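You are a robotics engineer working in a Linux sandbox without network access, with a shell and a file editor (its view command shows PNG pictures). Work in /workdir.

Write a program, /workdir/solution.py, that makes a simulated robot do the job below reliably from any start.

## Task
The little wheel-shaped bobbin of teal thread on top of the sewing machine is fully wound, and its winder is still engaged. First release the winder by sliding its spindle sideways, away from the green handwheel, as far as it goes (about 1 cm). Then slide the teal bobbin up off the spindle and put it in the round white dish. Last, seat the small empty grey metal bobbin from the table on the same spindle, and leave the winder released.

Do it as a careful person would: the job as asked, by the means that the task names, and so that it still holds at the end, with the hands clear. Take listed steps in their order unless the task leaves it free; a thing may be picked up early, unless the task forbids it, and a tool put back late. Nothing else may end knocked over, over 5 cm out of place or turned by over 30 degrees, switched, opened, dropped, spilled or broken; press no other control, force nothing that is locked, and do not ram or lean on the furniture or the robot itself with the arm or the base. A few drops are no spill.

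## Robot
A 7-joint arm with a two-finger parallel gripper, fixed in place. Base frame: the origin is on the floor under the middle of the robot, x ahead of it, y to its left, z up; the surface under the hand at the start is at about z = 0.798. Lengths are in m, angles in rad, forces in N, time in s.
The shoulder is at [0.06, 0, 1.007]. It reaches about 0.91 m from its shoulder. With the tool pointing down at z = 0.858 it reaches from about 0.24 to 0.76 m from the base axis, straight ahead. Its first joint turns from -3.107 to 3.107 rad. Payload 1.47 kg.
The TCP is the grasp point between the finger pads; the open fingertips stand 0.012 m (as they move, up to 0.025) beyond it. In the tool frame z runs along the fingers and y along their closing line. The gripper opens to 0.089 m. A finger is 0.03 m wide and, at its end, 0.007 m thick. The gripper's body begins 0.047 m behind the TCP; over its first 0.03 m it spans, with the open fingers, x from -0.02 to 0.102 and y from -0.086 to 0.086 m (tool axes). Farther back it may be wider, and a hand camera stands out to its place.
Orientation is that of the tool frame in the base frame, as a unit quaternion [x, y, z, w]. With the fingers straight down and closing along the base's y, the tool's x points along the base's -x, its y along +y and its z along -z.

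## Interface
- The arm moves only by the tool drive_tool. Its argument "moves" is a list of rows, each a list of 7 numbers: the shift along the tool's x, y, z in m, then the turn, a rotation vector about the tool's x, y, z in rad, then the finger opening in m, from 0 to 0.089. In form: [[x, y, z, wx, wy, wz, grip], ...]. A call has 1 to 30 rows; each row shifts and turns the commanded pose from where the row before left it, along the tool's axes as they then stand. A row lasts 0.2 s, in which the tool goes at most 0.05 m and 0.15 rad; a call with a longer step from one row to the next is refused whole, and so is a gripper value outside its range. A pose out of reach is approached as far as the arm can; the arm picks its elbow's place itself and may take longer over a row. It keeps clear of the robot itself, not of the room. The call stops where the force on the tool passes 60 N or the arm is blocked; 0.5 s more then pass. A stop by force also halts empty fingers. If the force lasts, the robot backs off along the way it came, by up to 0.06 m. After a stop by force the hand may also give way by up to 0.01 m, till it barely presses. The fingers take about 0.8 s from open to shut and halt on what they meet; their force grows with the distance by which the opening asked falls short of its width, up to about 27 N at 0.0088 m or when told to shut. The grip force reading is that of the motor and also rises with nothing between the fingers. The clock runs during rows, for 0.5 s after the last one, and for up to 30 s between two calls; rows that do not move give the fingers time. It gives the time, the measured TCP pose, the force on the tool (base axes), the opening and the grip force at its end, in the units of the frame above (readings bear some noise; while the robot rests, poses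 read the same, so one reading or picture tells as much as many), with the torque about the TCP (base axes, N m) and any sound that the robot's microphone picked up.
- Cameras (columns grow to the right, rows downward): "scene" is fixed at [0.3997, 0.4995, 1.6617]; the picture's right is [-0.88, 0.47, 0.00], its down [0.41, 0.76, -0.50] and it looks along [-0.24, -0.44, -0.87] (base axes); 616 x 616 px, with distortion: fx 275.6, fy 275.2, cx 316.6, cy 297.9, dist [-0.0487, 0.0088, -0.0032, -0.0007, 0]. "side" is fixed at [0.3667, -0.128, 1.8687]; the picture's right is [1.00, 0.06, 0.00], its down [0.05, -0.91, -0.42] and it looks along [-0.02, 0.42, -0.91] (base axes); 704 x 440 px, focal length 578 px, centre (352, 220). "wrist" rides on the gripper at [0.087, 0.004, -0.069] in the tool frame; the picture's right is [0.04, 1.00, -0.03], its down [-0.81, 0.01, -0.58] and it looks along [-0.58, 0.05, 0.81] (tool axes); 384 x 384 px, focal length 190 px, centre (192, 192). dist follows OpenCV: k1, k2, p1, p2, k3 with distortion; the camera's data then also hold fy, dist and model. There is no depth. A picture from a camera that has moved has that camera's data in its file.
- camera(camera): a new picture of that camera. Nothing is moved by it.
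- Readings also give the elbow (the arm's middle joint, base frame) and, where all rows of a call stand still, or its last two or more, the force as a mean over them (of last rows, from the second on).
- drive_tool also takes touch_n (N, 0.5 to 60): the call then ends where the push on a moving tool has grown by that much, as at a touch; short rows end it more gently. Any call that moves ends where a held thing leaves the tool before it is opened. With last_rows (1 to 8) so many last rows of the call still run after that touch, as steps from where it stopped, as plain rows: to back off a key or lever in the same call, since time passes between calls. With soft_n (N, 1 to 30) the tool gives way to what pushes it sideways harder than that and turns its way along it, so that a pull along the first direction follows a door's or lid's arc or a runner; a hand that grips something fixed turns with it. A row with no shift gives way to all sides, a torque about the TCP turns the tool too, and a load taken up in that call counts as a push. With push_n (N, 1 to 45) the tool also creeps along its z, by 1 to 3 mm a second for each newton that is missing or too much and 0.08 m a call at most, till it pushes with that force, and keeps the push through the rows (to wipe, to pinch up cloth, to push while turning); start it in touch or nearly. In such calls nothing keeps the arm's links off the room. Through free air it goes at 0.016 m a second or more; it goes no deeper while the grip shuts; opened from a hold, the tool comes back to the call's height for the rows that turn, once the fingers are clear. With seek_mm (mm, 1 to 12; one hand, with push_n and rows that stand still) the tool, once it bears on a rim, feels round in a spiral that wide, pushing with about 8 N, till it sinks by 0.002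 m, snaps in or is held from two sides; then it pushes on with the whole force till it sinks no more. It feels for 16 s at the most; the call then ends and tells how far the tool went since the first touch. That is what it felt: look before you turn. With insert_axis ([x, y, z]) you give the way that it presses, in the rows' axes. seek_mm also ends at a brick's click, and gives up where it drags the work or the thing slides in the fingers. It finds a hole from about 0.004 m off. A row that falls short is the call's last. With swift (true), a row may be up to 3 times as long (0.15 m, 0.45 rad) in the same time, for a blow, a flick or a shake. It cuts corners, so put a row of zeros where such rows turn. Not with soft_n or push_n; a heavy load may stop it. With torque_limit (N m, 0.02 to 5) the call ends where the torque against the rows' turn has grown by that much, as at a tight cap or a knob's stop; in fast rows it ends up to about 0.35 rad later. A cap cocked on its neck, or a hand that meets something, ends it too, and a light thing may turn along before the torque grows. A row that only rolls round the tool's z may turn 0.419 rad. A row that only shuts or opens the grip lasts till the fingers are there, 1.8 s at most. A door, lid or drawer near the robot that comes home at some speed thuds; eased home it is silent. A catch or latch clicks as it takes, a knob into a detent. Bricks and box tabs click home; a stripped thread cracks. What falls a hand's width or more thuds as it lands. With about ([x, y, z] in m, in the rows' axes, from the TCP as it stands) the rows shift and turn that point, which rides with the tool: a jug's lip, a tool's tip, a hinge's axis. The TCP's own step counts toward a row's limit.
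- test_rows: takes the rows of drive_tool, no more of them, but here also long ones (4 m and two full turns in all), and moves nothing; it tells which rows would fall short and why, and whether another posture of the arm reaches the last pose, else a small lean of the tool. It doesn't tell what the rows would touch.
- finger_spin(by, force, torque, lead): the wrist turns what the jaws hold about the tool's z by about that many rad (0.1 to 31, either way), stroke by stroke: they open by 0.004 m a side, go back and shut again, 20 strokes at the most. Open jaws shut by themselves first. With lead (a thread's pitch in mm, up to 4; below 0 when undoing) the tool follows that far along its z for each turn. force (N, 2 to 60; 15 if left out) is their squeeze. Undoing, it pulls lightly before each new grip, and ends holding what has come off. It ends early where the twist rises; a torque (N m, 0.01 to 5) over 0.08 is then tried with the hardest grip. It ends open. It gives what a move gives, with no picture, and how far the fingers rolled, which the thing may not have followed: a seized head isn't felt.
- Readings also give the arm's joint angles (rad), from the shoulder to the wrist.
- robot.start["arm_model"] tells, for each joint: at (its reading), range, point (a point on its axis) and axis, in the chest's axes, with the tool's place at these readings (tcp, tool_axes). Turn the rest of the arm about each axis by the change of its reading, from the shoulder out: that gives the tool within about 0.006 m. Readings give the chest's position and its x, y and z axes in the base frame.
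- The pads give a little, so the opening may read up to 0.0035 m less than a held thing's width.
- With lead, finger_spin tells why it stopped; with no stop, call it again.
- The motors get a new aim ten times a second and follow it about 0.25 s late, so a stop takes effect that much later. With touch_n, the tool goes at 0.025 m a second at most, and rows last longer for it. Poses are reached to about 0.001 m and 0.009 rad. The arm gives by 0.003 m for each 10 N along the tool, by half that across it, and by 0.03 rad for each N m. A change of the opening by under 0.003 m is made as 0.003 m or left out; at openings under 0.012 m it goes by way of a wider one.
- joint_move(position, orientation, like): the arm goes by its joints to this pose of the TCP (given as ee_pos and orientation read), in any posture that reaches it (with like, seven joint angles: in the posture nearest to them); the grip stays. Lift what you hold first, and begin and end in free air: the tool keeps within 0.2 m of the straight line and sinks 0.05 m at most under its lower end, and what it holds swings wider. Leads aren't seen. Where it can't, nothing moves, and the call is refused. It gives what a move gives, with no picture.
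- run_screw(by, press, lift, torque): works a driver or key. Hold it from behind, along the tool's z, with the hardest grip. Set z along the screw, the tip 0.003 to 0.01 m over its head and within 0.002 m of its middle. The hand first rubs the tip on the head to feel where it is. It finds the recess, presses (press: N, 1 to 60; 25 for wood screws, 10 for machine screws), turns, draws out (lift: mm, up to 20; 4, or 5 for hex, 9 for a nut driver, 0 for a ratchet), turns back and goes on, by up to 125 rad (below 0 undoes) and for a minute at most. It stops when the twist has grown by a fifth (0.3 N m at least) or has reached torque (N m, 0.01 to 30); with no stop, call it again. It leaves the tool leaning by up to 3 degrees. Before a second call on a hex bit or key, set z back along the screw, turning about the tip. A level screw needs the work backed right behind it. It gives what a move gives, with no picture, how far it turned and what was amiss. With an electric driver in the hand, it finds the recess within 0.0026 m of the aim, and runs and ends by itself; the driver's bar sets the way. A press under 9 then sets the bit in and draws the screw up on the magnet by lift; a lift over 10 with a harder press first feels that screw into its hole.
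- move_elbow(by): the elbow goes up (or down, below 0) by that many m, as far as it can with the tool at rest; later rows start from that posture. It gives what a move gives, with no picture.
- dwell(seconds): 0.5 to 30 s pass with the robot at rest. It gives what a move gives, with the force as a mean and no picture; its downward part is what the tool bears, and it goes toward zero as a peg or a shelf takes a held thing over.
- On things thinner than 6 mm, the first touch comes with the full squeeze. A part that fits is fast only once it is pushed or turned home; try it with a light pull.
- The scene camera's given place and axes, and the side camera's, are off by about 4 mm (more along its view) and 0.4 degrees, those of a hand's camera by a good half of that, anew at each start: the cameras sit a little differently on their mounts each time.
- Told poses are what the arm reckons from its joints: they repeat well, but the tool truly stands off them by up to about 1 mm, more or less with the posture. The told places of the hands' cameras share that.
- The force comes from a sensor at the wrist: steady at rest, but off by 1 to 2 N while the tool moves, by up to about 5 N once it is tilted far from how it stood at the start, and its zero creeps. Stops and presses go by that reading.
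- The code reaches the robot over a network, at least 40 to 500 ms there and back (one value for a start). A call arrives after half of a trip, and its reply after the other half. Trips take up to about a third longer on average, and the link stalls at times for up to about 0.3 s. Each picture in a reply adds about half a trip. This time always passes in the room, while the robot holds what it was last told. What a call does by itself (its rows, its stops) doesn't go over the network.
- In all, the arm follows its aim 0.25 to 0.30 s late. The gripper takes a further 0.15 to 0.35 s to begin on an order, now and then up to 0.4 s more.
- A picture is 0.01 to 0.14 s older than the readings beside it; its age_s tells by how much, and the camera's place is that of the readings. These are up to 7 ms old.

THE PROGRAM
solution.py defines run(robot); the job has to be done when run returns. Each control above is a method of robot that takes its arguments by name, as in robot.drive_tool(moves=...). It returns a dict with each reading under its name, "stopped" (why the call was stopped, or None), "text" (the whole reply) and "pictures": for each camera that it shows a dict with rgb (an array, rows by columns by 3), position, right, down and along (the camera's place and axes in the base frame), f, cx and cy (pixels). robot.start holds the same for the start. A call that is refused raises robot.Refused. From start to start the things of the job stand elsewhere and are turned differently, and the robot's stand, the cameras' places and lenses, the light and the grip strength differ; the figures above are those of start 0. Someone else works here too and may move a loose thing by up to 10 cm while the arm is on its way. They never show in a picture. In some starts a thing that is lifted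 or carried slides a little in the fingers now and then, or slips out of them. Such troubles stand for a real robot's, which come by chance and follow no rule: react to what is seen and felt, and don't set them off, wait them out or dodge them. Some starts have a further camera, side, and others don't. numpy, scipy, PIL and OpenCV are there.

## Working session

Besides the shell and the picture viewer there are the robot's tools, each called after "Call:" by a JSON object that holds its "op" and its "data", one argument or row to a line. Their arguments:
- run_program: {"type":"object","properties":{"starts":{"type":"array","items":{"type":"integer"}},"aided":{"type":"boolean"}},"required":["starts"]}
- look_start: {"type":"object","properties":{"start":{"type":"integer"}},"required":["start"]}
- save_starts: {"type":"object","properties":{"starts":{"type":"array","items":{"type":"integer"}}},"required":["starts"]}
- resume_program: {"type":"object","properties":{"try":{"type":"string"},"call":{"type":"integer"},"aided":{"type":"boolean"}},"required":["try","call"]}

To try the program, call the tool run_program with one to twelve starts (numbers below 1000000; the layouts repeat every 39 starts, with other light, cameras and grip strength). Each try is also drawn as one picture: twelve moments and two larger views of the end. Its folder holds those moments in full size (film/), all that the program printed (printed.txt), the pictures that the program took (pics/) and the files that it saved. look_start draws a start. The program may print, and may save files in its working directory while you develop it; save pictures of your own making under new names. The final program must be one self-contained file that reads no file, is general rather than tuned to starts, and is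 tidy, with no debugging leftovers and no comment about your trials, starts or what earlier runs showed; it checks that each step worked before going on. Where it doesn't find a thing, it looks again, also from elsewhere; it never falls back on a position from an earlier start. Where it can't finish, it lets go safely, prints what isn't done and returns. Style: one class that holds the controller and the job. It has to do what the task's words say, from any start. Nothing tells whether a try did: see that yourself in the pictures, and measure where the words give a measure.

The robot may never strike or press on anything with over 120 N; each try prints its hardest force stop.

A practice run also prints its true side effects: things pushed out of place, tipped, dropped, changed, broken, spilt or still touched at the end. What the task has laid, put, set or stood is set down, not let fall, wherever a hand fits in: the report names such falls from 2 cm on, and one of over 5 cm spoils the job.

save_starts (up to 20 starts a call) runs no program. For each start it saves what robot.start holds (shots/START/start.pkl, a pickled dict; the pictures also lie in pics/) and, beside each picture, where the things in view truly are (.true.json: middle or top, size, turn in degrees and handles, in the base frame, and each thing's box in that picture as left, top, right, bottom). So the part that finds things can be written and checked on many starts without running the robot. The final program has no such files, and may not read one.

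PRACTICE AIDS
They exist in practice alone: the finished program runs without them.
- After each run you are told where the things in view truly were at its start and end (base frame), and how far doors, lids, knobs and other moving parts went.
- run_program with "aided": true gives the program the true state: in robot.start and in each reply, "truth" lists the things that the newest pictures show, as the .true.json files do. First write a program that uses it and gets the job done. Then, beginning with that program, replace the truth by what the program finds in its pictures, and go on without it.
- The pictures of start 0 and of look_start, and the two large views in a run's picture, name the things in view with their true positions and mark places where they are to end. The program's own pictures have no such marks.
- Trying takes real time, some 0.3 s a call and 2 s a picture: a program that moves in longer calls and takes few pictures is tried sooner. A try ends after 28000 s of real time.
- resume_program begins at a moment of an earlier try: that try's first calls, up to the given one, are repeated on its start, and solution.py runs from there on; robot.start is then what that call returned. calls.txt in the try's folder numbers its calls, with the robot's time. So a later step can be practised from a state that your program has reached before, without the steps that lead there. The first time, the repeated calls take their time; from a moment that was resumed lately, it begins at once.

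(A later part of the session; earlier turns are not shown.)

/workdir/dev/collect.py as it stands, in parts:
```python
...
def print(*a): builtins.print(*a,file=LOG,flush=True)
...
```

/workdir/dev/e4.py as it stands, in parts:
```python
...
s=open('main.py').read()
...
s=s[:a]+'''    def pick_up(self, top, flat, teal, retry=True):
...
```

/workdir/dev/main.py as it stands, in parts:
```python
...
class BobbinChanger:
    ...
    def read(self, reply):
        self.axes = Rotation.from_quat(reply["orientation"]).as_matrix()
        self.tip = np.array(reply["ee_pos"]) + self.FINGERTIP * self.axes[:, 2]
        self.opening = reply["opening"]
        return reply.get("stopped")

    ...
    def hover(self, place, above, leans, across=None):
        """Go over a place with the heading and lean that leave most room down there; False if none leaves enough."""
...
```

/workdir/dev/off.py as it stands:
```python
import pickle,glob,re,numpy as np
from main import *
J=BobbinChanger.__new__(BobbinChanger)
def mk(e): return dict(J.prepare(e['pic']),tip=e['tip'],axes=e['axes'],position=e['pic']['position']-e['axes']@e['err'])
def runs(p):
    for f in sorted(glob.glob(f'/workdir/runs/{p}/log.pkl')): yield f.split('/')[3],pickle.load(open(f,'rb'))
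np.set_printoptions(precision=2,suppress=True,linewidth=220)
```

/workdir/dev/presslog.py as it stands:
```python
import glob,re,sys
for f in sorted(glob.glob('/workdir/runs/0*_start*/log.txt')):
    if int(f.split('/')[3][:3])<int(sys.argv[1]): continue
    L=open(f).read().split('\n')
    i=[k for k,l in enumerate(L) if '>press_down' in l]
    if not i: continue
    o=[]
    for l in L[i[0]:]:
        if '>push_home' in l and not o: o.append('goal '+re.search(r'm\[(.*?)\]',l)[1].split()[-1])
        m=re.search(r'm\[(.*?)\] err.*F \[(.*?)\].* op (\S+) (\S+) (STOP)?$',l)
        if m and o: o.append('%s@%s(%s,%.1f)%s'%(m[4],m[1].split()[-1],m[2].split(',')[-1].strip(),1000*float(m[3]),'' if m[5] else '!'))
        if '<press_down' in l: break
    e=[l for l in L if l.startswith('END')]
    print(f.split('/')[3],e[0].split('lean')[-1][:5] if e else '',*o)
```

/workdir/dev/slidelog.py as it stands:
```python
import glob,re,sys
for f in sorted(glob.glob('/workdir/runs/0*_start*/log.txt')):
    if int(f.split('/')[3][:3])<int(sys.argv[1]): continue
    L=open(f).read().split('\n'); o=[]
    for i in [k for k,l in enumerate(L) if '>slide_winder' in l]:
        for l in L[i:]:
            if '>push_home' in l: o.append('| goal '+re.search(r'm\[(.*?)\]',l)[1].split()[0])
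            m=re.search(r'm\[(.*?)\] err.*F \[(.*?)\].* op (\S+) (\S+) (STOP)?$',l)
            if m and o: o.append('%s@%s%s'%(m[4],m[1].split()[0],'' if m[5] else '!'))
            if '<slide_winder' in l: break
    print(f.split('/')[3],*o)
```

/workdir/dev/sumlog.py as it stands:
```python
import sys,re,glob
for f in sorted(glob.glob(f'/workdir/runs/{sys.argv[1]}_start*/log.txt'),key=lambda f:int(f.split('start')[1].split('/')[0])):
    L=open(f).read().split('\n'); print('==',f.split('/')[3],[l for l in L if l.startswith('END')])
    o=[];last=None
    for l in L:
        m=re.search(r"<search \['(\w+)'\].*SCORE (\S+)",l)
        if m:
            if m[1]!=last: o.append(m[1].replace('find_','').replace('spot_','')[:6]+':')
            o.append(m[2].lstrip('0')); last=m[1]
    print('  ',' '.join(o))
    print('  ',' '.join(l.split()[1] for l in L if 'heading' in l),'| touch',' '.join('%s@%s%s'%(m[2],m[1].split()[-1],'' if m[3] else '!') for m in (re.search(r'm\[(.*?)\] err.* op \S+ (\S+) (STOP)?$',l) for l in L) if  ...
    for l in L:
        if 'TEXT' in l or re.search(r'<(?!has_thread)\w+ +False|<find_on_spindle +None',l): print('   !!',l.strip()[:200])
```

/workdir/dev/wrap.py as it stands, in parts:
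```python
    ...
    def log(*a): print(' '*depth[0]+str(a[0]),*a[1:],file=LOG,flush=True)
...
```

Call:
{"op": "run_program", "data": {
  "starts": [65,61,17,58,81,82],
  "aided": true
}}

```text
start 65: the program ran to its end; ended at 312 s after 159 calls; force stops 0; side effects: none; picture: runs/028_start65/film.png
truly, at the start (base frame, m): bobbin winder middle [0.559, 0.264, 1.071], slid to 0.012 (shut 0.0, open 0.012); bobbin middle [0.559, 0.264, 1.083], turned -52.0 degrees; sorting dish top [0.34, 0.16, 0.803], turned 49.0 degrees; empty bobbin middle [0.484, 0.091, 0.802], turned 81.0 degrees; bobbin winder spindle top [0.559, 0.264, 1.071], turned -52.0 degrees; stitch length dial middle [0.498, 0.228, 1.004], turned to -30.0 degrees (shut -90.0, open 90.0); handwheel middle [0.602, 0.215, 1.011], turned to -0.0 degrees (shut 0.0, open 360.0); spool of thread middle [0.521, 0.352, 1.097], turned -52.0 degrees; sewing machine power key middle [0.52, 0.206, 0.918], slid to -0.0 (shut 0.0, open 0.003); reverse key middle [0.5, 0.231, 0.918], slid to -0.0 (shut 0.0, open 0.003); sew key middle [0.481, 0.255, 0.918], slid to -0.0 (shut 0.0, open 0.003)
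truly, at the end (base frame, m): bobbin winder middle [0.551, 0.273, 1.071], slid to 0.0 (shut 0.0, open 0.012); bobbin middle [0.335, 0.16, 0.808], turned -45.0 degrees; sorting dish top [0.34, 0.161, 0.803], turned 49.0 degrees; empty bobbin middle [0.551, 0.273, 1.076], turned 173.0 degrees; bobbin winder spindle top [0.551, 0.273, 1.071], turned -52.0 degrees; stitch length dial middle [0.498, 0.228, 1.004], turned to -30.0 degrees (shut -90.0, open 90.0); spool of thread middle [0.521, 0.352, 1.097], turned -52.0 degrees; handwheel middle [0.602, 0.215, 1.011], turned to -0.0 degrees (shut 0.0, open 360.0); take-up lever middle [0.373, 0.434, 1.052], slid to 0.0001 (shut 0.0, open 0.05); sewing machine power key middle [0.52, 0.206, 0.918], slid to -0.0 (shut 0.0, open 0.003); sew key middle [0.481, 0.255, 0.918], slid to -0.0 (shut 0.0, open 0.003); sewing machine middle [0.471, 0.375, 0.959], turned -52.0 degrees
truly, parts that move: bobbin winder slides from 0 (shut) to 12 (open) mm: 12 at the start, -0 to 12 on the way, 0 at the end; stitch length dial turns from -90 (shut) to 90 (open) degrees: -30 at the start, -30 to -30 on the way, -30 at the end; handwheel turns from 0 (shut) to 360 (open) degrees: -0 at the start, -0 to -0 on the way, -0 at the end; sewing machine power key slides from 0 (shut) to 3 (open) mm: -0 at the start, -0 to -0 on the way, -0 at the end; reverse key slides from 0 (shut) to 3 (open) mm: -0 at the start, -0 to -0 on the way, -0 at the end; sew key slides from 0 (shut) to 3 (open) mm: -0 at the start, -0 to -0 on the way, -0 at the end; take-up lever slides from 0 (shut) to 50 (open) mm: 0.1 at the start, 0.1 to 0.1 on the way, 0.1 at the end; bobbin cover slides from 0 (shut) to 38 (open) mm: 0 at the start, 0 to 0 on the way, 0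 at the end

start 61: the program ran to its end; ended at 190 s after 109 calls; force stops 0; side effects: none; picture: runs/028_start61/film.png
truly, at the start (base frame, m): bobbin winder middle [0.067, 0.657, 1.07], slid to 0.012 (shut 0.0, open 0.012); bobbin middle [0.067, 0.657, 1.082], turned 5.0 degrees; sorting dish top [0.002, 0.434, 0.803], turned -120.0 degrees; empty bobbin middle [0.228, 0.477, 0.801], turned 100.0 degrees; bobbin winder spindle top [0.067, 0.657, 1.07], turned 5.0 degrees; stitch length dial middle [0.063, 0.586, 1.003], turned to -30.0 degrees (shut -90.0, open 90.0); spool of thread middle [-0.027, 0.674, 1.096], turned 5.0 degrees; handwheel middle [0.132, 0.665, 1.01], turned to -0.0 degrees (shut 0.0, open 360.0); sewing machine power key middle [0.093, 0.592, 0.917], slid to -0.0 (shut 0.0, open 0.003); reverse key middle [0.062, 0.59, 0.917], slid to -0.0 (shut 0.0, open 0.003); sew key middle [0.032, 0.587, 0.917], slid to -0.0 (shut 0.0, open 0.003)
truly, at the end (base frame, m): bobbin winder middle [0.055, 0.656, 1.07], slid to -0.0 (shut 0.0, open 0.012); bobbin middle [0.002, 0.431, 0.808], turned 5.0 degrees; sorting dish top [0.002, 0.434, 0.803], turned -120.0 degrees; empty bobbin middle [0.055, 0.656, 1.076], turned 126.0 degrees; bobbin winder spindle top [0.055, 0.656, 1.07], turned 5.0 degrees; stitch length dial middle [0.063, 0.586, 1.003], turned to -30.0 degrees (shut -90.0, open 90.0); spool of thread middle [-0.027, 0.674, 1.096], turned 5.0 degrees; handwheel middle [0.131, 0.665, 1.01], turned to 0.0 degrees (shut 0.0, open 360.0); sewing machine power key middle [0.093, 0.592, 0.917], slid to -0.0 (shut 0.0, open 0.003); sew key middle [0.032, 0.587, 0.917], slid to -0.0 (shut 0.0, open 0.003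); sewing machine middle [-0.075, 0.645, 0.958], turned 5.0 degrees
truly, parts that move: bobbin winder slides from 0 (shut) to 12 (open) mm: 12 at the start, -0 to 12 on the way, -0 at the end; stitch length dial turns from -90 (shut) to 90 (open) degrees: -30 at the start, -30 to -30 on the way, -30 at the end; handwheel turns from 0 (shut) to 360 (open) degrees: -0 at the start, -0 to -0 on the way, 0 at the end; sewing machine power key slides from 0 (shut) to 3 (open) mm: -0 at the start, -0 to -0 on the way, -0 at the end; reverse key slides from 0 (shut) to 3 (open) mm: -0 at the start, -0 to -0 on the way, -0 at the end; sew key slides from 0 (shut) to 3 (open) mm: -0 at the start, -0 to -0 on the way, -0 at the end; bobbin cover slides from 0 (shut) to 38 (open) mm: 0 at the start, 0 to 0 on the way, 0 at the end; top right chest drawer slides from 0 (shut) to 433 (open) mm: 0 at the start, 0 to 0 on the way, 0 at the end

start 17: the program ran to its end; ended at 191 s after 109 calls; force stops 0; side effects: none; picture: runs/028_start17/film.png
truly, at the start (base frame, m): bobbin winder middle [0.456, 0.481, 1.068], slid to 0.012 (shut 0.0, open 0.012); bobbin middle [0.456, 0.481, 1.08], turned -38.0 degrees; sorting dish top [0.236, 0.371, 0.8], turned 162.0 degrees; empty bobbin middle [0.336, 0.243, 0.799], turned 80.0 degrees; bobbin winder spindle top [0.456, 0.481, 1.068], turned -38.0 degrees
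truly, at the end (base frame, m): bobbin winder middle [0.447, 0.488, 1.068], slid to 0.0 (shut 0.0, open 0.012); bobbin middle [0.234, 0.372, 0.806], turned -26.0 degrees; sorting dish top [0.236, 0.371, 0.8], turned 162.0 degrees; empty bobbin middle [0.447, 0.488, 1.073], turned 91.0 degrees; bobbin winder spindle top [0.447, 0.488, 1.068], turned -38.0 degrees; stitch length dial middle [0.405, 0.432, 1.001], turned to -30.0 degrees (shut -90.0, open 90.0); spool of thread middle [0.399, 0.558, 1.094], turned -38.0 degrees; handwheel middle [0.509, 0.443, 1.008], turned to 0.0 degrees (shut 0.0, open 360.0); take-up lever middle [0.236, 0.604, 1.049], slid to 0.0001 (shut 0.0, open 0.05); reverse key middle [0.406, 0.436, 0.915], slid to -0.0 (shut 0.0, open 0.003); sewing machine power key middle [0.431, 0.416, 0.915], slid to -0.0 (shut 0.0, open 0.003); sew key middle [0.383, 0.454, 0.915], slid to -0.0 (shut 0.0, open 0.003); sewing machine middle [0.345, 0.569, 0.956], turned -38.0 degrees
truly, parts that move: bobbin winder slides from 0 (shut) to 12 (open) mm: 12 at the start, -0 to 12 on the way, 0 at the end; take-up lever slides from 0 (shut) to 50 (open) mm: 0.1 at the start, 0.1 to 0.1 on the way, 0.1 at the end; stitch length dial turns from -90 (shut) to 90 (open) degrees: -30 at the start, -30 to -30 on the way, -30 at the end; handwheel turns from 0 (shut) to 360 (open) degrees: -0 at the start, -0 to -0 on the way, 0 at the end; sew key slides from 0 (shut) to 3 (open) mm: -0 at the start, -0 to -0 on the way, -0 at the end; reverse key slides from 0 (shut) to 3 (open) mm: -0 at the start, -0 to -0 on the way, -0 at the end; sewing machine power key slides from 0 (shut) to 3 (open) mm: -0 at the start, -0 to -0 on the way, -0 at the end; bobbin cover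 slides from 0 (shut) to 38 (open) mm: 0 at the start, 0 to 0 on the way, 0 at the end

start 58: the program ran to its end; ended at 240 s after 112 calls; force stops 0; side effects: none; picture: runs/028_start58/film.png
truly, at the start (base frame, m): bobbin winder middle [0.566, 0.313, 1.084], slid to 0.012 (shut 0.0, open 0.012); bobbin middle [0.566, 0.313, 1.097], turned -49.0 degrees; sorting dish top [0.282, 0.212, 0.818], turned -108.0 degrees; empty bobbin middle [0.484, 0.105, 0.816], turned -91.0 degrees; bobbin winder spindle top [0.566, 0.313, 1.084], turned -49.0 degrees
truly, at the end (base frame, m): bobbin winder middle [0.558, 0.322, 1.084], slid to -0.0 (shut 0.0, open 0.012); bobbin middle [0.28, 0.21, 0.823], turned -49.0 degrees; sorting dish top [0.283, 0.213, 0.818], turned -108.0 degrees; empty bobbin middle [0.558, 0.322, 1.091], turned -125.0 degrees; bobbin winder spindle top [0.558, 0.322, 1.084], turned -49.0 degrees; stitch length dial middle [0.507, 0.275, 1.018], turned to -30.0 degrees (shut -90.0, open 90.0); spool of thread middle [0.524, 0.399, 1.111], turned -49.0 degrees; handwheel middle [0.611, 0.266, 1.025], turned to -0.0 degrees (shut 0.0, open 360.0); sewing machine power key middle [0.529, 0.254, 0.932], slid to -0.0 (shut 0.0, open 0.003); sew key middle [0.489, 0.3, 0.932], slid to -0.0 (shut 0.0, open 0.003); sewing machine middle [0.473, 0.42, 0.973], turned -49.0 degrees
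truly, parts that move: bobbin winder slides from 0 (shut) to 12 (open) mm: 12 at the start, -0 to 12 on the way, -0 at the end; stitch length dial turns from -90 (shut) to 90 (open) degrees: -30 at the start, -30 to -30 on the way, -30 at the end; handwheel turns from 0 (shut) to 360 (open) degrees: -0 at the start, -0 to -0 on the way, -0 at the end; sew key slides from 0 (shut) to 3 (open) mm: -0 at the start, -0 to -0 on the way, -0 at the end; bobbin cover slides from 0 (shut) to 38 (open) mm: 0 at the start, 0 to 0 on the way, 0 at the end; sewing machine power key slides from 0 (shut) to 3 (open) mm: -0 at the start, -0 to -0 on the way, -0 at the end; reverse key slides from 0 (shut) to 3 (open) mm: -0 at the start, -0 to -0 on the way, -0 at the end

start 81: the program ran to its end; ended at 268 s after 121 calls; force stops 0; side effects: none; picture: runs/028_start81/film.png
truly, at the start (base frame, m): bobbin winder middle [0.523, 0.33, 1.079], slid to 0.012 (shut 0.0, open 0.012); bobbin middle [0.523, 0.33, 1.092], turned -46.0 degrees; sorting dish top [0.371, 0.219, 0.811], turned 50.0 degrees; empty bobbin middle [0.475, 0.138, 0.81], turned 118.0 degrees; bobbin winder spindle top [0.523, 0.33, 1.079], turned -46.0 degrees; spool of thread middle [0.477, 0.413, 1.106], turned -46.0 degrees; stitch length dial middle [0.466, 0.289, 1.013], turned to -30.0 degrees (shut -90.0, open 90.0); sew key middle [0.447, 0.313, 0.927], slid to -0.0 (shut 0.0, open 0.003); handwheel middle [0.571, 0.285, 1.02], turned to -0.0 degrees (shut 0.0, open 360.0); reverse key middle [0.468, 0.292, 0.927], slid to -0.0 (shut 0.0, open 0.003); sewing machine power key middle [0.49, 0.269, 0.927], slid to -0.0 (shut 0.0, open 0.003)
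truly, at the end (base frame, m): bobbin winder middle [0.515, 0.338, 1.079], slid to 0.0 (shut 0.0, open 0.012); bobbin middle [0.372, 0.221, 0.817], turned -86.0 degrees; sorting dish top [0.371, 0.219, 0.811], turned 50.0 degrees; empty bobbin middle [0.515, 0.338, 1.085], turned -169.0 degrees; bobbin winder spindle top [0.515, 0.338, 1.079], turned -46.0 degrees; stitch length dial middle [0.466, 0.289, 1.013], turned to -30.0 degrees (shut -90.0, open 90.0); spool of thread middle [0.477, 0.413, 1.106], turned -46.0 degrees; handwheel middle [0.571, 0.285, 1.02], turned to -0.0 degrees (shut 0.0, open 360.0); reverse key middle [0.468, 0.292, 0.927], slid to -0.0 (shut 0.0, open 0.003); sewing machine power key middle [0.49, 0.269, 0.927], slid to -0.0 (shut 0.0, open 0.003); sew key middle [0.447, 0.313, 0.927], slid to -0.0 (shut 0.0, open 0.003); sewing machine middle [0.425, 0.432, 0.968], turned -46.0 degrees
truly, parts that move: bobbin winder slides from 0 (shut) to 12 (open) mm: 12 at the start, -0 to 12 on the way, 0 at the end; stitch length dial turns from -90 (shut) to 90 (open) degrees: -30 at the start, -30 to -30 on the way, -30 at the end; sew key slides from 0 (shut) to 3 (open) mm: -0 at the start, -0 to -0 on the way, -0 at the end; handwheel turns from 0 (shut) to 360 (open) degrees: -0 at the start, -0 to -0 on the way, -0 at the end; reverse key slides from 0 (shut) to 3 (open) mm: -0 at the start, -0 to -0 on the way, -0 at the end; sewing machine power key slides from 0 (shut) to 3 (open) mm: -0 at the start, -0 to -0 on the way, -0 at the end; presser foot slides from 0 (shut) to 13 (open) mm: -0 at the start, -0 to -0 on the way, -0 at the end; bobbin cover slides from 0 (shut) to 38 (open) mm: 0 at the start, 0 to 0 on the way, 0 at the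 end

start 82: the program ran to its end; ended at 203 s after 113 calls; force stops 0; side effects: none; picture: runs/028_start82/film.png
truly, at the start (base frame, m): bobbin winder middle [0.494, 0.313, 1.069], slid to 0.012 (shut 0.0, open 0.012); bobbin middle [0.494, 0.313, 1.082], turned -52.0 degrees; sorting dish top [0.269, 0.237, 0.802], turned 166.0 degrees; empty bobbin middle [0.369, 0.161, 0.801], turned 10.0 degrees; bobbin winder spindle top [0.494, 0.313, 1.069], turned -52.0 degrees; stitch length dial middle [0.433, 0.278, 1.003], turned to -30.0 degrees (shut -90.0, open 90.0)
truly, at the end (base frame, m): bobbin winder middle [0.486, 0.322, 1.069], slid to -0.0 (shut 0.0, open 0.012); bobbin middle [0.268, 0.235, 0.808], turned -41.0 degrees; sorting dish top [0.27, 0.237, 0.802], turned 166.0 degrees; empty bobbin middle [0.486, 0.322, 1.075], turned 26.0 degrees; bobbin winder spindle top [0.486, 0.322, 1.069], turned -52.0 degrees; stitch length dial middle [0.433, 0.278, 1.003], turned to -30.0 degrees (shut -90.0, open 90.0); spool of thread middle [0.457, 0.401, 1.096], turned -52.0 degrees; handwheel middle [0.536, 0.264, 1.01], turned to -0.0 degrees (shut 0.0, open 360.0); take-up lever middle [0.309, 0.484, 1.051], slid to 0.0001 (shut 0.0, open 0.05); reverse key middle [0.435, 0.281, 0.917], slid to -0.0 (shut 0.0, open 0.003); sewing machine power key middle [0.454, 0.256, 0.917], slid to -0.0 (shut 0.0, open 0.003); sew key middle [0.416, 0.304, 0.917], slid to -0.0 (shut 0.0, open 0.003); sewing machine middle [0.406, 0.425, 0.958], turned -52.0 degrees
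truly, parts that move: bobbin winder slides from 0 (shut) to 12 (open) mm: 12 at the start, -0 to 12 on the way, -0 at the end; stitch length dial turns from -90 (shut) to 90 (open) degrees: -30 at the start, -30 to -30 on the way, -30 at the end; take-up lever slides from 0 (shut) to 50 (open) mm: 0.1 at the start, 0.1 to 0.1 on the way, 0.1 at the end; handwheel turns from 0 (shut) to 360 (open) degrees: -0 at the start, -0 to -0 on the way, -0 at the end; sew key slides from 0 (shut) to 3 (open) mm: -0 at the start, -0 to -0 on the way, -0 at the end; reverse key slides from 0 (shut) to 3 (open) mm: -0 at the start, -0 to -0 on the way, -0 at the end; sewing machine power key slides from 0 (shut) to 3 (open) mm: -0 at the start, -0 to -0 on the way, -0 at the end; bobbin cover slides from 0 (shut) to 38 (open) mm: 0 at the start, 0 to 0 on the way, 0 at the end
```

```bash
cd /workdir/dev && cp main.py main_v7.py; python3 presslog.py 28; python3 slidelog.py 28; python3 sumlog.py 028 | grep -E '^==|!!' | cut -c1-120; for s in 65 61 17 58 81 82; do grep PIC ../runs/028_start$s/log.txt | tail -1; done; sed -n '/>pull_off/,/>find_dish/p' ../runs/028_start65/log.txt | grep -E 'PIC|TEXT|STOP' | cut -c1-100; python3 sumlog.py 028 | grep -A2 start81 | cut -c1-600
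```

```text
028_start17  0.11 goal 12.9 10@24.7(0.6,10.4) 18@20.8(0.6,10.4) 30@14.(1.4,10.4) 40@13.7(2.9,10.4)
028_start58  0.04 goal 12.4 10@25.2(0.2,9.9) 18@23.8(1.1,9.9) 30@19.6(1.1,9.9) 40@12.8(2.5,9.9)
028_start61  0.22 goal 14.9 10@26.1(1.6,10.5) 18@24.2(1.8,10.5) 30@15.7(1.4,10.5)
028_start65  0.0 goal 10.7 10@10.2(0.6,10.1)
028_start81  0.0 goal 12.1 10@11.6(1.3,10.3)
028_start82  0.0 goal 13. 10@12.8(0.8,10.0)
028_start17 | goal -13.9 4@-13.9 | goal -21.4 4@-21.8
028_start58 | goal -12.3 4@-12.3 | goal -19.6 4@-20.1
028_start61 | goal -12.7 4@-12.6 | goal -20. 4@-19.8
028_start65 | goal -11.8 4@0.2 6@-0. 8@-11.8 | goal -19.3 4@-19.8
028_start81 | goal -13.6 4@-12.1 6@-12.1 | goal -19.5 4@-19.2
028_start82 | goal -12.7 4@-12.9 | goal -20.5 4@-21.
== 028_start17 ['END t 191.1 cpu 6 lean 0.11']
== 028_start58 ['END t 240.1 cpu 6 lean 0.045']
== 028_start61 ['END t 190.4 cpu 5 lean 0.22']
== 028_start65 ['END t 311.4 cpu 8 lean 0.0']
   !! <pick_up  False held None
== 028_start81 ['END t 268.0 cpu 6 lean 0.0']
   !! <pick_up  False held None
== 028_start82 ['END t 202.9 cpu 7 lean 0.0']
   PIC 39 ('b', 'm[ -58.  -240.1 -263. ]', 0) ('e', 'm[-12.   -0.7   5. ]', 0) 0.0
   PIC 26 ('b', 'm[ -82.8 -220.1 -262. ]', 0) ('e', 'm[-12.  -0.   6.]', 3) -0.0
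   PIC 26 ('b', 'm[-106.  -223.5 -262. ]', 0) ('e', 'm[-11.4  -0.1   5. ]', 0) 0.0
   PIC 26 ('b', 'm[-111.6 -282.7 -261. ]', 0) ('e', 'm[-12.   -0.1   7. ]', 4) -0.0
   PIC 31 ('b', 'm[ -25.8 -184.4 -262. ]', 0) ('e', 'm[-11.3  -0.2   6. ]', 0) 0.0
   PIC 30 ('b', 'm[ -78.2 -225.9 -261. ]', 0) ('e', 'm[-12.   -0.7   6. ]', 0) -0.0
  drive t=40 m[-11.7   0.4   1.9] err [  0.    0.1 -23.9] F [0.2, -1.1, -0.1] q4 1.236 op 0.0212 8 S
  PIC 4 ('b', 'm[-22.1 -31.   43. ]', 5) ('e', 'm[  88.8 -166.4 -269. ]', 0) 0.0
  PIC 5 ('b', 'm[ 23.5 -25.1  42. ]', 5) ('e', 'm[  88.8 -166.4 -269. ]', 0) 0.0
  PIC 6 ('b', 'm[-13.4  -0.8  45. ]', 5) ('e', 'm[  88.8 -166.4 -269. ]', 0) 0.0
== 028_start81 ['END t 268.0 cpu 6 lean 0.0']
   machin: 2.08 2.05 on_spi: .64 .57 calibr: 5.40 on_spi: .53 disc: .50 dish: .57 .57 .46 .48 .58 bobbin: .53 .45 close_: .50 .56 pick_u: .04 bobbin: .44 close_: .46 .50 pick_u: .53 .53 disc: .50 look_a: .69 disc: .49
   -0.8/0.00/18 -1.2/0.00/20 -0.8/0.00/19 | touch 3@4.6! 4@4. 6@3.9 8@4.2 6@-216.1! 6@-251.3! 2.5@-267.4 6@-224.6! 6@-248.4! 2.5@-274.9 6@-223.2! 6@-249.3! 2.5@-274.6 3@9.9 4@9.9 10@0.8 10@11.6 3@5.9! 4@5.9 | [' None', ' [  0.2   0.2 -10.8]', ' [  0.2  -0.4 -10.7]']  ('b', 'm[ -25.8 -184.4 -262. ]', 0) ('e', 'm[-11.3  -0.2   6. ]', 0) 0.0
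```

```bash
cd /workdir/dev && cat main.py wrap.py hook_drop.py > ../solution.py
```

```text
(no output)
```

Call:
{"op": "run_program", "data": {
  "starts": [41,61,83,84],
  "aided": true
}}

```text
start 41: the program crashed; ended at 104 s after 62 calls; force stops 0; side effects: none; picture: runs/029_start41/film.png
truly, at the start (base frame, m): bobbin winder middle [0.53, 0.37, 1.07], slid to 0.012 (shut 0.0, open 0.012); bobbin middle [0.53, 0.37, 1.083], turned -46.0 degrees; sorting dish top [0.283, 0.3, 0.802], turned 32.0 degrees; empty bobbin middle [0.416, 0.202, 0.801], turned 178.0 degrees; bobbin winder spindle top [0.53, 0.37, 1.07], turned -46.0 degrees; stitch length dial middle [0.473, 0.329, 1.003], turned to -30.0 degrees (shut -90.0, open 90.0); spool of thread middle [0.485, 0.454, 1.097], turned -46.0 degrees; handwheel middle [0.578, 0.325, 1.01], turned to -0.0 degrees (shut 0.0, open 360.0); take-up lever middle [0.33, 0.523, 1.051], slid to 0.0001 (shut 0.0, open 0.05); reverse key middle [0.475, 0.333, 0.917], slid to -0.0 (shut 0.0, open 0.003); sew key middle [0.454, 0.354, 0.917], slid to -0.0 (shut 0.0, open 0.003); sewing machine power key middle [0.497, 0.309, 0.917], slid to -0.0 (shut 0.0, open 0.003); sewing machine middle [0.433, 0.473, 0.958], turned -46.0 degrees
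truly, at the end (base frame, m): bobbin winder middle [0.522, 0.379, 1.07], slid to 0.0 (shut 0.0, open 0.012); bobbin middle [0.444, 0.293, 0.801], turned 167.0 degrees; sorting dish top [0.283, 0.3, 0.802], turned 32.0 degrees; empty bobbin middle [0.416, 0.202, 0.801], turned 178.0 degrees; bobbin winder spindle top [0.522, 0.379, 1.07], turned -46.0 degrees; stitch length dial middle [0.473, 0.329, 1.003], turned to -30.0 degrees (shut -90.0, open 90.0); sew key middle [0.454, 0.354, 0.917], slid to -0.0 (shut 0.0, open 0.003); felt dusting block middle [0.448, 0.097, 0.808], turned -1.0 degrees; sorting dish middle [0.283, 0.3, 0.813], turned 32.0 degrees; handwheel middle [0.578, 0.325, 1.01], turned to -0.0 degrees (shut 0.0, open 360.0); sewing machine middle [0.433, 0.473, 0.958], turned -46.0 degrees; spool of thread middle [0.485, 0.454, 1.097], turned -46.0 degrees; take-up lever middle [0.33, 0.523, 1.051], slid to 0.0001 (shut 0.0, open 0.05); calico test scrap middle [0.181, 0.417, 0.796], its own corners [[0.091, 0.403, 0.798], [0.172, 0.332, 0.797], [0.268, 0.431, 0.796], [0.187, 0.503, 0.796]], 100% lying open; bobbin cover middle [0.316, 0.528, 0.867], slid to 0.0 (shut 0.0, open 0.038); bobbin tray middle [0.659, 0.315, 0.803], turned 44.0 degrees
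truly, parts that move: bobbin winder slides from 0 (shut) to 12 (open) mm: 12 at the start, -0 to 12 on the way, 0 at the end; stitch length dial turns from -90 (shut) to 90 (open) degrees: -30 at the start, -30 to -30 on the way, -30 at the end; handwheel turns from 0 (shut) to 360 (open) degrees: -0 at the start, -0 to -0 on the way, -0 at the end; take-up lever slides from 0 (shut) to 50 (open) mm: 0.1 at the start, 0.1 to 0.1 on the way, 0.1 at the end; reverse key slides from 0 (shut) to 3 (open) mm: -0 at the start, -0 to -0 on the way, -0 at the end; sew key slides from 0 (shut) to 3 (open) mm: -0 at the start, -0 to -0 on the way, -0 at the end; sewing machine power key slides from 0 (shut) to 3 (open) mm: -0 at the start, -0 to -0 on the way, -0 at the end; bobbin cover slides from 0 (shut) to 38 (open) mm: 0 at the start, 0 to 0 on the way, 0 at the end
wall bobbin [  -1. -116. -267.] tilt 0
Traceback (most recent call last):
  File "solution.py", line 792, in run
    try: J.run()
         ~~~~~^^
  File "solution.py", line 727, in run
    steps[0][0]()
    ~~~~~~~~~~~^^
  File "solution.py", line 777, in f
    try: v=g(*a,**k)
           ~^^^^^^^^
  File "solution.py", line 692, in store_teal_bobbin
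    self.fetch(teal=True)
    ~~~~~~~~~~^^^^^^^^^^^
  File "solution.py", line 777, in f
    try: v=g(*a,**k)
           ~^^^^^^^^
  File "solution.py", line 518, in fetch
    top, flat = self.close_in(seen, flat)
                ~~~~~~~~~~~~~^^^^^^^^^^^^
  File "solution.py", line 777, in f
    try: v=g(*a,**k)
           ~^^^^^^^^
  File "solution.py", line 529, in close_in
    if not self.hover(top - self.BOBBIN_HEIGHT * UP, 0.13, leans):
           ~~~~~~~~~~^^^^^^^^^^^^^^^^^^^^^^^^^^^^^^^^^^^^^^^^^^^^
  File "solution.py", line 782, in f
    elif n=='hover': log('heading %.1f/%.2f/%.0f'%(J.heading-J.bearing(a[0]),J.lean,1000*J.room(a[0],J.heading,J.lean).min()) if v else 'heading NONE',len(J.clutter),r.last['joint angles'])
                                                                                                                                                                      ~~~~~~^^^^^^^^^^^^^^^^
KeyError: 'joint angles'

start 61: the program crashed; ended at 353 s after 188 calls; force stops 0; side effects: bobbin empty is still touched; picture: runs/029_start61/film.png
truly, at the start (base frame, m): bobbin winder middle [0.067, 0.657, 1.07], slid to 0.012 (shut 0.0, open 0.012); bobbin middle [0.067, 0.657, 1.082], turned 5.0 degrees; sorting dish top [0.002, 0.434, 0.803], turned -120.0 degrees; empty bobbin middle [0.228, 0.477, 0.801], turned 100.0 degrees; bobbin winder spindle top [0.067, 0.657, 1.07], turned 5.0 degrees; stitch length dial middle [0.063, 0.586, 1.003], turned to -30.0 degrees (shut -90.0, open 90.0); spool of thread middle [-0.027, 0.674, 1.096], turned 5.0 degrees; handwheel middle [0.132, 0.665, 1.01], turned to -0.0 degrees (shut 0.0, open 360.0); sewing machine power key middle [0.093, 0.592, 0.917], slid to -0.0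 (shut 0.0, open 0.003); reverse key middle [0.062, 0.59, 0.917], slid to -0.0 (shut 0.0, open 0.003); sew key middle [0.032, 0.587, 0.917], slid to -0.0 (shut 0.0, open 0.003)
truly, at the end (base frame, m): bobbin winder middle [0.055, 0.656, 1.07], slid to 0.0 (shut 0.0, open 0.012); bobbin middle [0.002, 0.432, 0.808], turned -85.0 degrees; sorting dish top [0.002, 0.434, 0.803], turned -120.0 degrees; empty bobbin middle [0.23, 0.477, 0.831], turned 100.0 degrees; bobbin winder spindle top [0.055, 0.656, 1.07], turned 5.0 degrees; felt dusting block middle [0.192, 0.395, 0.808], turned 41.0 degrees; sorting dish middle [0.002, 0.434, 0.814], turned -120.0 degrees; stitch length dial middle [0.063, 0.586, 1.003], turned to -30.0 degrees (shut -90.0, open 90.0); bobbin tray middle [0.19, 0.722, 0.803], turned 95.0 degrees; handwheel middle [0.131, 0.665, 1.01], turned to 0.0 degrees (shut 0.0, open 360.0); sewing machine middle [-0.075, 0.645, 0.958], turned 5.0 degrees; top right chest drawer middle [-0.051, 0.541, 0.651], slid to 0.0 (shut 0.0, open 0.433); spool of thread middle [-0.027, 0.674, 1.096], turned 5.0 degrees; calico test scrap middle [-0.188, 0.413, 0.796], its own corners [[-0.233, 0.334, 0.798], [-0.127, 0.353, 0.797], [-0.145, 0.49, 0.796], [-0.251, 0.471, 0.796]], 100% lying open; bobbin cover middle [-0.19, 0.587, 0.866], slid to 0.0 (shut 0.0, open 0.038)
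truly, parts that move: bobbin winder slides from 0 (shut) to 12 (open) mm: 12 at the start, -0 to 12 on the way, 0 at the end; stitch length dial turns from -90 (shut) to 90 (open) degrees: -30 at the start, -30 to -30 on the way, -30 at the end; handwheel turns from 0 (shut) to 360 (open) degrees: -0 at the start, -0 to -0 on the way, 0 at the end; sewing machine power key slides from 0 (shut) to 3 (open) mm: -0 at the start, -0 to -0 on the way, -0 at the end; reverse key slides from 0 (shut) to 3 (open) mm: -0 at the start, -0 to -0 on the way, -0 at the end; sew key slides from 0 (shut) to 3 (open) mm: -0 at the start, -0 to -0 on the way, -0 at the end; bobbin cover slides from 0 (shut) to 38 (open) mm: 0 at the start, 0 to 0 on the way, 0 at the end; top right chest drawer slides from 0 (shut) to 433 (open) mm: 0 at the start, 0 to 0 on the way, 0 at the end
stood bobbin [  54. -180. -264.] tilt 90
Traceback (most recent call last):
  File "solution.py", line 792, in run
    try: J.run()
         ~~~~~^^
  File "solution.py", line 727, in run
    steps[0][0]()
    ~~~~~~~~~~~^^
  File "solution.py", line 777, in f
    try: v=g(*a,**k)
           ~^^^^^^^^
  File "solution.py", line 703, in seat_empty_bobbin
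    if self.holding() and self.thread_on_spindle():
                          ~~~~~~~~~~~~~~~~~~~~~~^^
  File "solution.py", line 815, in thread2
    done.add('e'); acts[1]('empty bobbin')
                   ~~~~~~~^^^^^^^^^^^^^^^^
  File "solution.py", line 808, in wall
    assert J.hover(p,0.03,(-0.2,-0.3)); J.touch(p-0.012*UP,2.5); J.jaws(0.03); J.look(); report('wall',name)
           ~~~~~~~^^^^^^^^^^^^^^^^^^^^
AssertionError

start 83: the program ran to its end; ended at 657 s after 331 calls; force stops 0; side effects: none; picture: runs/029_start83/film.png
truly, at the start (base frame, m): bobbin winder middle [0.627, -0.095, 1.077], slid to 0.012 (shut 0.0, open 0.012); bobbin middle [0.627, -0.095, 1.09], turned -91.0 degrees; sorting dish top [0.433, -0.041, 0.809], turned 59.0 degrees; empty bobbin middle [0.458, -0.199, 0.808], turned -98.0 degrees; bobbin winder spindle top [0.627, -0.095, 1.077], turned -91.0 degrees; stitch length dial middle [0.558, -0.084, 1.01], turned to -30.0 degrees (shut -90.0, open 90.0); handwheel middle [0.629, -0.16, 1.017], turned to -0.0 degrees (shut 0.0, open 360.0); spool of thread middle [0.654, -0.003, 1.104], turned -91.0 degrees; sewing machine power key middle [0.561, -0.115, 0.924], slid to -0.0 (shut 0.0, open 0.003); reverse key middle [0.561, -0.083, 0.924], slid to -0.0 (shut 0.0, open 0.003); sew key middle [0.562, -0.053, 0.924], slid to -0.0 (shut 0.0, open 0.003); felt dusting block middle [0.368, -0.196, 0.815], turned -16.0 degrees
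truly, at the end (base frame, m): bobbin winder middle [0.628, -0.083, 1.077], slid to 0.0 (shut 0.0, open 0.012); bobbin middle [0.433, -0.04, 0.815], turned 106.0 degrees; sorting dish top [0.434, -0.041, 0.809], turned 59.0 degrees; empty bobbin middle [0.628, -0.083, 1.083], turned -77.0 degrees; bobbin winder spindle top [0.628, -0.083, 1.077], turned -91.0 degrees; stitch length dial middle [0.558, -0.084, 1.01], turned to -30.0 degrees (shut -90.0, open 90.0); spool of thread middle [0.654, -0.003, 1.104], turned -91.0 degrees; handwheel middle [0.629, -0.16, 1.017], turned to -0.0 degrees (shut 0.0, open 360.0); sewing machine power key middle [0.561, -0.115, 0.924], slid to -0.0 (shut 0.0, open 0.003); sew key middle [0.562, -0.053, 0.924], slid to -0.0 (shut 0.0, open 0.003); sewing machine middle [0.63, 0.047, 0.965], turned -91.0 degrees
truly, parts that move: bobbin winder slides from 0 (shut) to 12 (open) mm: 12 at the start, -0 to 12 on the way, 0 at the end; stitch length dial turns from -90 (shut) to 90 (open) degrees: -30 at the start, -30 to -30 on the way, -30 at the end; handwheel turns from 0 (shut) to 360 (open) degrees: -0 at the start, -0 to -0 on the way, -0 at the end; sewing machine power key slides from 0 (shut) to 3 (open) mm: -0 at the start, -0 to -0 on the way, -0 at the end; reverse key slides from 0 (shut) to 3 (open) mm: -0 at the start, -0 to -0 on the way, -0 at the end; sew key slides from 0 (shut) to 3 (open) mm: -0 at the start, -0 to -0 on the way, -0 at the end; bobbin cover slides from 0 (shut) to 38 (open) mm: 0 at the start, 0 to 0 on the way, 0 at the end; presser foot slides from 0 (shut) to 13 (open) mm: -0 at the start, -0 to -0 on the way, -0 at the end
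stood bobbin [-153. -285. -264.] tilt 90
wall empty bobbin [  15. -119. -269.] tilt 0

start 84: the program crashed; ended at 412 s after 210 calls; force stops 0; side effects: bobbin empty is still touched; picture: runs/029_start84/film.png
truly, at the start (base frame, m): bobbin winder middle [0.481, 0.352, 1.076], slid to 0.012 (shut 0.0, open 0.012); bobbin middle [0.481, 0.352, 1.089], turned -44.0 degrees; sorting dish top [0.262, 0.297, 0.809], turned 144.0 degrees; empty bobbin middle [0.289, 0.133, 0.808], turned -49.0 degrees; bobbin winder spindle top [0.481, 0.352, 1.076], turned -44.0 degrees; take-up lever middle [0.274, 0.496, 1.058], slid to 0.0001 (shut 0.0, open 0.05); spool of thread middle [0.432, 0.434, 1.103], turned -44.0 degrees; stitch length dial middle [0.425, 0.309, 1.01], turned to -30.0 degrees (shut -90.0, open 90.0)
truly, at the end (base frame, m): bobbin winder middle [0.472, 0.36, 1.076], slid to 0.0 (shut 0.0, open 0.012); bobbin middle [0.262, 0.298, 0.815], turned -16.0 degrees; sorting dish top [0.262, 0.297, 0.809], turned 144.0 degrees; empty bobbin middle [0.289, 0.131, 0.837], turned -48.0 degrees; bobbin winder spindle top [0.472, 0.36, 1.076], turned -44.0 degrees; felt dusting block middle [0.398, 0.113, 0.815], turned 88.0 degrees; sorting dish middle [0.262, 0.297, 0.821], turned 144.0 degrees; stitch length dial middle [0.425, 0.309, 1.01], turned to -30.0 degrees (shut -90.0, open 90.0); calico test scrap middle [0.13, 0.384, 0.802], its own corners [[0.041, 0.366, 0.804], [0.125, 0.298, 0.803], [0.216, 0.402, 0.802], [0.132, 0.469, 0.802]], 100% lying open; sewing machine middle [0.379, 0.451, 0.965], turned -44.0 degrees; handwheel middle [0.53, 0.309, 1.017], turned to -0.0 degrees (shut 0.0, open 360.0); bobbin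 tray middle [0.611, 0.303, 0.81], turned 46.0 degrees; bobbin cover middle [0.259, 0.5, 0.873], slid to 0.0 (shut 0.0, open 0.038); spool of thread middle [0.432, 0.434, 1.103], turned -44.0 degrees; take-up lever middle [0.274, 0.496, 1.058], slid to 0.0001 (shut 0.0, open 0.05)
truly, parts that move: bobbin winder slides from 0 (shut) to 12 (open) mm: 12 at the start, -0 to 12 on the way, 0 at the end; take-up lever slides from 0 (shut) to 50 (open) mm: 0.1 at the start, 0.1 to 0.1 on the way, 0.1 at the end; stitch length dial turns from -90 (shut) to 90 (open) degrees: -30 at the start, -30 to -30 on the way, -30 at the end; handwheel turns from 0 (shut) to 360 (open) degrees: -0 at the start, -0 to -0 on the way, -0 at the end; sew key slides from 0 (shut) to 3 (open) mm: -0 at the start, -0 to -0 on the way, -0 at the end; reverse key slides from 0 (shut) to 3 (open) mm: -0 at the start, -0 to -0 on the way, -0 at the end; sewing machine power key slides from 0 (shut) to 3 (open) mm: -0 at the start, -0 to -0 on the way, -0 at the end; presser foot slides from 0 (shut) to 13 (open) mm: -0 at the start, -0 to -0 on the way, -0 at the end
stood bobbin [  16. -186. -264.] tilt 90
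Traceback (most recent call last):
  File "solution.py", line 792, in run
    try: J.run()
         ~~~~~^^
  File "solution.py", line 727, in run
    steps[0][0]()
    ~~~~~~~~~~~^^
  File "solution.py", line 777, in f
    try: v=g(*a,**k)
           ~^^^^^^^^
  File "solution.py", line 703, in seat_empty_bobbin
    if self.holding() and self.thread_on_spindle():
                          ~~~~~~~~~~~~~~~~~~~~~~^^
  File "solution.py", line 815, in thread2
    done.add('e'); acts[1]('empty bobbin')
                   ~~~~~~~^^^^^^^^^^^^^^^^
  File "solution.py", line 808, in wall
    assert J.hover(p,0.03,(-0.2,-0.3)); J.touch(p-0.012*UP,2.5); J.jaws(0.03); J.look(); report('wall',name)
           ~~~~~~~^^^^^^^^^^^^^^^^^^^^
AssertionError
```

```bash
cd /workdir/dev && cat t15.py; sed -i "s/,r.last\['joint angles'\])$/,r.last.get('joint angles'))/" wrap.py; grep -n "heading %" wrap.py | cut -c150-; grep -E "heading" ../runs/029_start{41,83,61,84}/log.txt | cut -c9-150
```

```text
from off import *
rng=np.random.default_rng(0); J.origin=np.array([0,0,1.073]); J.machine_axes=np.eye(3); J.clutter=np.zeros((0,3))
got=[]; J.travel=lambda p,h,l: got.append((h,l))
from collections import Counter
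C=Counter(); bad=[]
for i in range(500):
    J.shoulder=np.array([rng.uniform(-0.15,0.1),rng.uniform(-0.6,-0.52),1.007]); J.work_lean=rng.choice([0,0,0.1,0.2])
    J.dish=J.origin+[rng.uniform(-0.15,0.05),rng.uniform(-0.27,-0.17),-0.267]
    p=J.origin+[rng.uniform(-0.12,0.16),rng.uniform(-0.33,-0.105),-0.275]
    if np.linalg.norm((p-J.dish)[:2])<0.078: continue
    ok=J.hover(p,0.1,(J.work_lean,-0.3,-0.15,0.4)); C[('work' if got[-1][1]==J.work_lean else got[-1][1]) if ok else 'none']+=1
    if not ok: bad.append(np.r_[p[:2],J.dish[:2],J.shoulder[:2]])
print(C,np.array(bad))
J.shoulder=np.array([-0.085,-0.57,1.007]);J.work_lean=0;J.dish=J.origin+[-0.049,-0.194,-0.267];p=J.origin+[-0.039,-0.110,-0.275]
print(J.hover(p,0.1,(0,-0.3,-0.15,0.4)),got[-1],1000*J.room(p+0.005*UP,*got[-1]))
for l in (-0.3,-0.15,0,0.2):
    h=max(J.bearing(p)+np.linspace(-2.9,2.9,59),key=lambda h:J.room(p+0.005*UP,h,l).min()); print(l,round(h-J.bearing(p),2),1000*J.room(p+0.005*UP,h,l))
eading NONE',len(J.clutter),r.last.get('joint angles'))
029_start41/log.txt: heading -2.9/-0.30/-0 171 [0.243, 0.061, 0.391, 2.463, 0.162, 0.342, 2.735]
029_start83/log.txt:  heading 0.0/0.00/27 170 [0.028, -0.471, 0.187, 2.758, 0.106, 0.853, -0.093]
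029_start83/log.txt:  heading 0.0/-0.30/18 170 [0.037, -0.291, 0.162, 2.335, 0.031, 1.395, -0.038]
029_start83/log.txt:  heading -1.0/1.00/20 167 [-0.086, -0.632, 1.086, 2.95, -0.679, 0.754, 2.218]
029_start83/log.txt:   heading 0.0/0.00/23 162 [0.478, -0.113, -0.909, 2.142, -0.096, 1.073, 0.082]
029_start83/log.txt:   heading 0.0/-0.30/24 159 [0.592, -0.311, -0.323, 2.342, -0.082, 1.398, 0.082]
029_start83/log.txt:   heading 1.6/-0.30/53 159 [0.857, -0.482, -0.396, 2.709, -0.557, 1.031, -0.998]
029_start83/log.txt:   heading -1.0/0.65/27 170 [0.0, -0.717, 0.737, 2.979, -0.302, 0.649, 1.644]
029_start83/log.txt:   heading 0.0/0.00/22 163 [0.281, -0.087, -0.724, 2.143, -0.068, 1.07, 0.052]
029_start83/log.txt:   heading 0.0/0.00/31 163 [0.473, -0.621, -0.22, 2.608, -0.141, 1.147, 0.131]
029_start83/log.txt:  heading 0.7/0.00/18 168 [0.508, -0.367, -0.559, 2.356, -0.216, 1.108, -0.525]
029_start83/log.txt:   heading 0.0/0.00/23 162 [0.14, -0.079, -0.59, 2.143, -0.052, 1.066, 0.042]
029_start83/log.txt: heading -2.9/-0.30/-1 162 [0.126, -0.016, -0.367, 2.524, 0.204, 0.344, 2.705]
029_start83/log.txt:   heading -2.9/-0.30/0 165 [-0.068, -0.225, -0.185, 2.407, 0.061, 0.667, 2.827]
029_start83/log.txt:   heading 0.0/-0.30/17 168 [0.426, -0.182, -0.209, 2.477, -0.038, 1.136, 0.033]
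029_start83/log.txt:   heading 0.0/0.00/27 160 [0.372, -0.593, -0.141, 2.601, -0.086, 1.133, 0.077]
029_start61/log.txt:  heading -0.5/0.22/21 173 [1.258, 0.07, 0.201, 2.323, -0.234, 0.576, 0.721]
029_start61/log.txt:  heading -1.3/-0.30/20 173 [1.269, 0.169, 0.019, 1.89, 0.295, 1.218, 1.04]
029_start61/log.txt:  heading 2.0/1.00/-0 174 [1.438, 0.846, -0.555, 1.405, 0.93, 1.927, -2.679]
029_start61/log.txt:   heading 0.0/0.22/25 170 [1.361, -0.026, -0.126, 2.192, -0.007, 0.754, 0.005]
029_start61/log.txt:   heading -1.4/-0.30/20 171 [1.29, 0.152, -0.007, 1.911, 0.312, 1.192, 1.126]
029_start61/log.txt:   heading 0.4/0.65/17 172 [1.906, -0.003, -0.452, 2.508, 1.47, 0.22, -1.768]
029_start61/log.txt:   heading -0.2/0.22/20 171 [1.253, -0.106, 0.175, 2.278, -0.035, 0.754, 0.239]
029_start61/log.txt:  heading 0.0/0.22/16 173 [1.426, -0.264, 0.269, 2.405, 0.094, 0.77, -0.075]
029_start61/log.txt:   heading 0.0/0.22/26 172 [1.127, -0.019, 0.108, 2.185, 0.003, 0.754, -0.002]
029_start61/log.txt: heading NONE 172 [1.196, 0.14, 0.031, 2.302, -0.003, 0.478, -0.003]
029_start84/log.txt:  heading -0.9/0.00/22 172 [0.386, -0.206, 0.248, 2.534, 0.065, 0.806, 0.86]
029_start84/log.txt:  heading -1.4/-0.30/20 172 [0.258, -0.244, 0.178, 2.328, 0.353, 1.194, 1.045]
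029_start84/log.txt:  heading 1.7/1.00/-4 171 [2.108, -0.747, -1.894, 2.238, 0.185, 1.166, -2.128]
029_start84/log.txt:   heading 0.0/0.00/22 170 [0.646, -0.744, -0.105, 2.695, -0.075, 1.189, 0.065]
029_start84/log.txt:   heading -1.1/-0.30/19 171 [0.454, -0.176, 0.002, 2.257, 0.251, 1.253, 0.836]
029_start84/log.txt:   heading 1.0/0.65/16 168 [1.372, -0.565, -1.101, 2.782, 0.286, 0.483, -1.573]
029_start84/log.txt:   heading 0.0/0.00/22 165 [0.616, -0.745, -0.079, 2.693, -0.058, 1.192, 0.051]
029_start84/log.txt:   heading -0.8/0.00/20 169 [0.449, -0.335, 0.154, 2.409, 0.054, 1.066, 0.75]
029_start84/log.txt:  heading 0.0/0.00/17 173 [0.74, -0.375, 0.206, 2.416, 0.086, 1.096, -0.07]
029_start84/log.txt:   heading 0.0/0.00/22 171 [0.499, -0.737, 0.023, 2.691, 0.024, 1.187, -0.016]
029_start84/log.txt: heading NONE 171 [0.489, -0.572, 0.035, 2.897, 0.026, 0.82, -0.021]
```

```bash
cd /workdir/dev && cat > moved.py <<'E'
import glob,re,numpy as np
V=lambda s:np.array(s.split(),float); n=0
for f in sorted(glob.glob('/workdir/runs/0*_start*/log.txt')):
    t=open(f).read()
    if 'HOOK' in t: continue
    E=[V(m) for m in re.findall(r"\('e', 'm\[(.*?)\]",t)]; n+=bool(E)
    for p,q in zip(E,E[1:]):
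        if q[2]>-255: break
        if np.linalg.norm(p-q)>8: print(f.split('/')[3],p[:2],q[:2],round(np.linalg.norm(p-q))); break
print(n)
E
python3 moved.py; cat > t17.py <<'E'
from off import *
import sys
J.origin=np.array([0,0,1.073]); J.machine_axes=np.eye(3); J.clutter=np.zeros((0,3))
got=[]; J.travel=lambda p,h,l: got.append((h,l)); J.work_lean=0
for sh,dish in (([-0.085,-0.56],[-0.08,-0.23]),([-0.02,-0.56],[-0.03,-0.19])):
    J.shoulder=np.r_[sh,1.007]; J.dish=J.origin+[*dish,-0.267]
    for b in (-0.07,-0.09,-0.1,-0.105,-0.11,-0.115,-0.12,-0.13,-0.14,-0.15):
        o=''
        for leans in ((0,-0.3,-0.2,-0.1,0.4),eval(sys.argv[1])):
            for a in np.arange(-0.14,0.15,0.01):
                p=J.origin+[a,b,-0.275]
                o+='#' if (b>-0.098 and a<0.066) or np.linalg.norm((p-J.dish)[:2])<0.065 else str(leans.index(got[-1][1])) if J.hover(p,0.1,leans) else '.'
            o+='    '
        print('%.3f'%b,o)
    print()
E
python3 t17.py "(0,-0.3,-0.2,-0.1,0.4,0.6,0.8,-0.45,1.0)"
```

```text
014_start16 [ -31.4 -209.4] [ -87.5 -263.9] 78
016_start57 [  62.  -172.3] [   2.3 -131.8] 72
018_start0 [ 133.  -186.1] [ 146.1 -127.6] 60
018_start41 [  42.4 -198.5] [ -14.9 -196.2] 57
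018_start43 [  42.2 -190.8] [  62.4 -174.8] 26
019_start43 [  42.4 -192.2] [  92.1 -161.3] 59
025_start26 [  88.8 -166.4] [  32.1 -175. ] 57
025_start46 [ 128.4 -177.8] [  41.4 -181.2] 87
026_start45 [  12.9 -291. ] [   5.5 -208.1] 83
027_start63 [ 155.3 -163. ] [116.5 -74.1] 97
027_start65 [  88.8 -166.4] [  50.3 -216.3] 63
027_start80 [  41.7 -199.3] [  16.7 -252.8] 59
028_start65 [  88.8 -166.4] [  35.4 -148.3] 56
028_start81 [ 105.4 -167.5] [  96.9 -232.8] 66
028_start82 [  42.4 -192.2] [ 109.8 -172.6] 70
63
-0.070 #####################.....1110    #####################..8888880    
-0.090 #####################....11100    #####################888888800    
-0.100 11111...................444400    556666666666677778888888888800    
-0.105 111111.................4444400    555566666666677778888888888800    
-0.110 1111111................4444400    555556677766677777888888888500    
-0.115 22211111..............44444400    555557677777777777888888886500    
-0.120 222111111111111111111114444000    555577777777777788666668665000    
-0.130 000121111111111111111111444000    000121117777788666666666664000    
-0.140 000000011111111111111111400000    000000011111788666666666600000    
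-0.150 000000022222211111114000000000    000000022222288555555000000000    

-0.070 #####################.....1110    #####################..8887880    
-0.090 #####################....41100    #####################.88888800    
-0.100 11111...................444400    7771777..77.777777778888888600    
-0.105 111111.................4444400    7711777777...77777777888886600    
-0.110 111111.4...............4444400    71111777......7777778888866500    
-0.115 11221114...............4444400    71228774........77788888664400    
-0.120 12221141.......111111114444000    88888741.......177888886664000    
-0.130 0002222..#####..21111114440000    0088882..#####..28888686640000    
-0.140 000002.#########.2111111400000    000888.#########.8888686400000    
-0.150 000000###########0044000000000    000880###########8888000000000    
```

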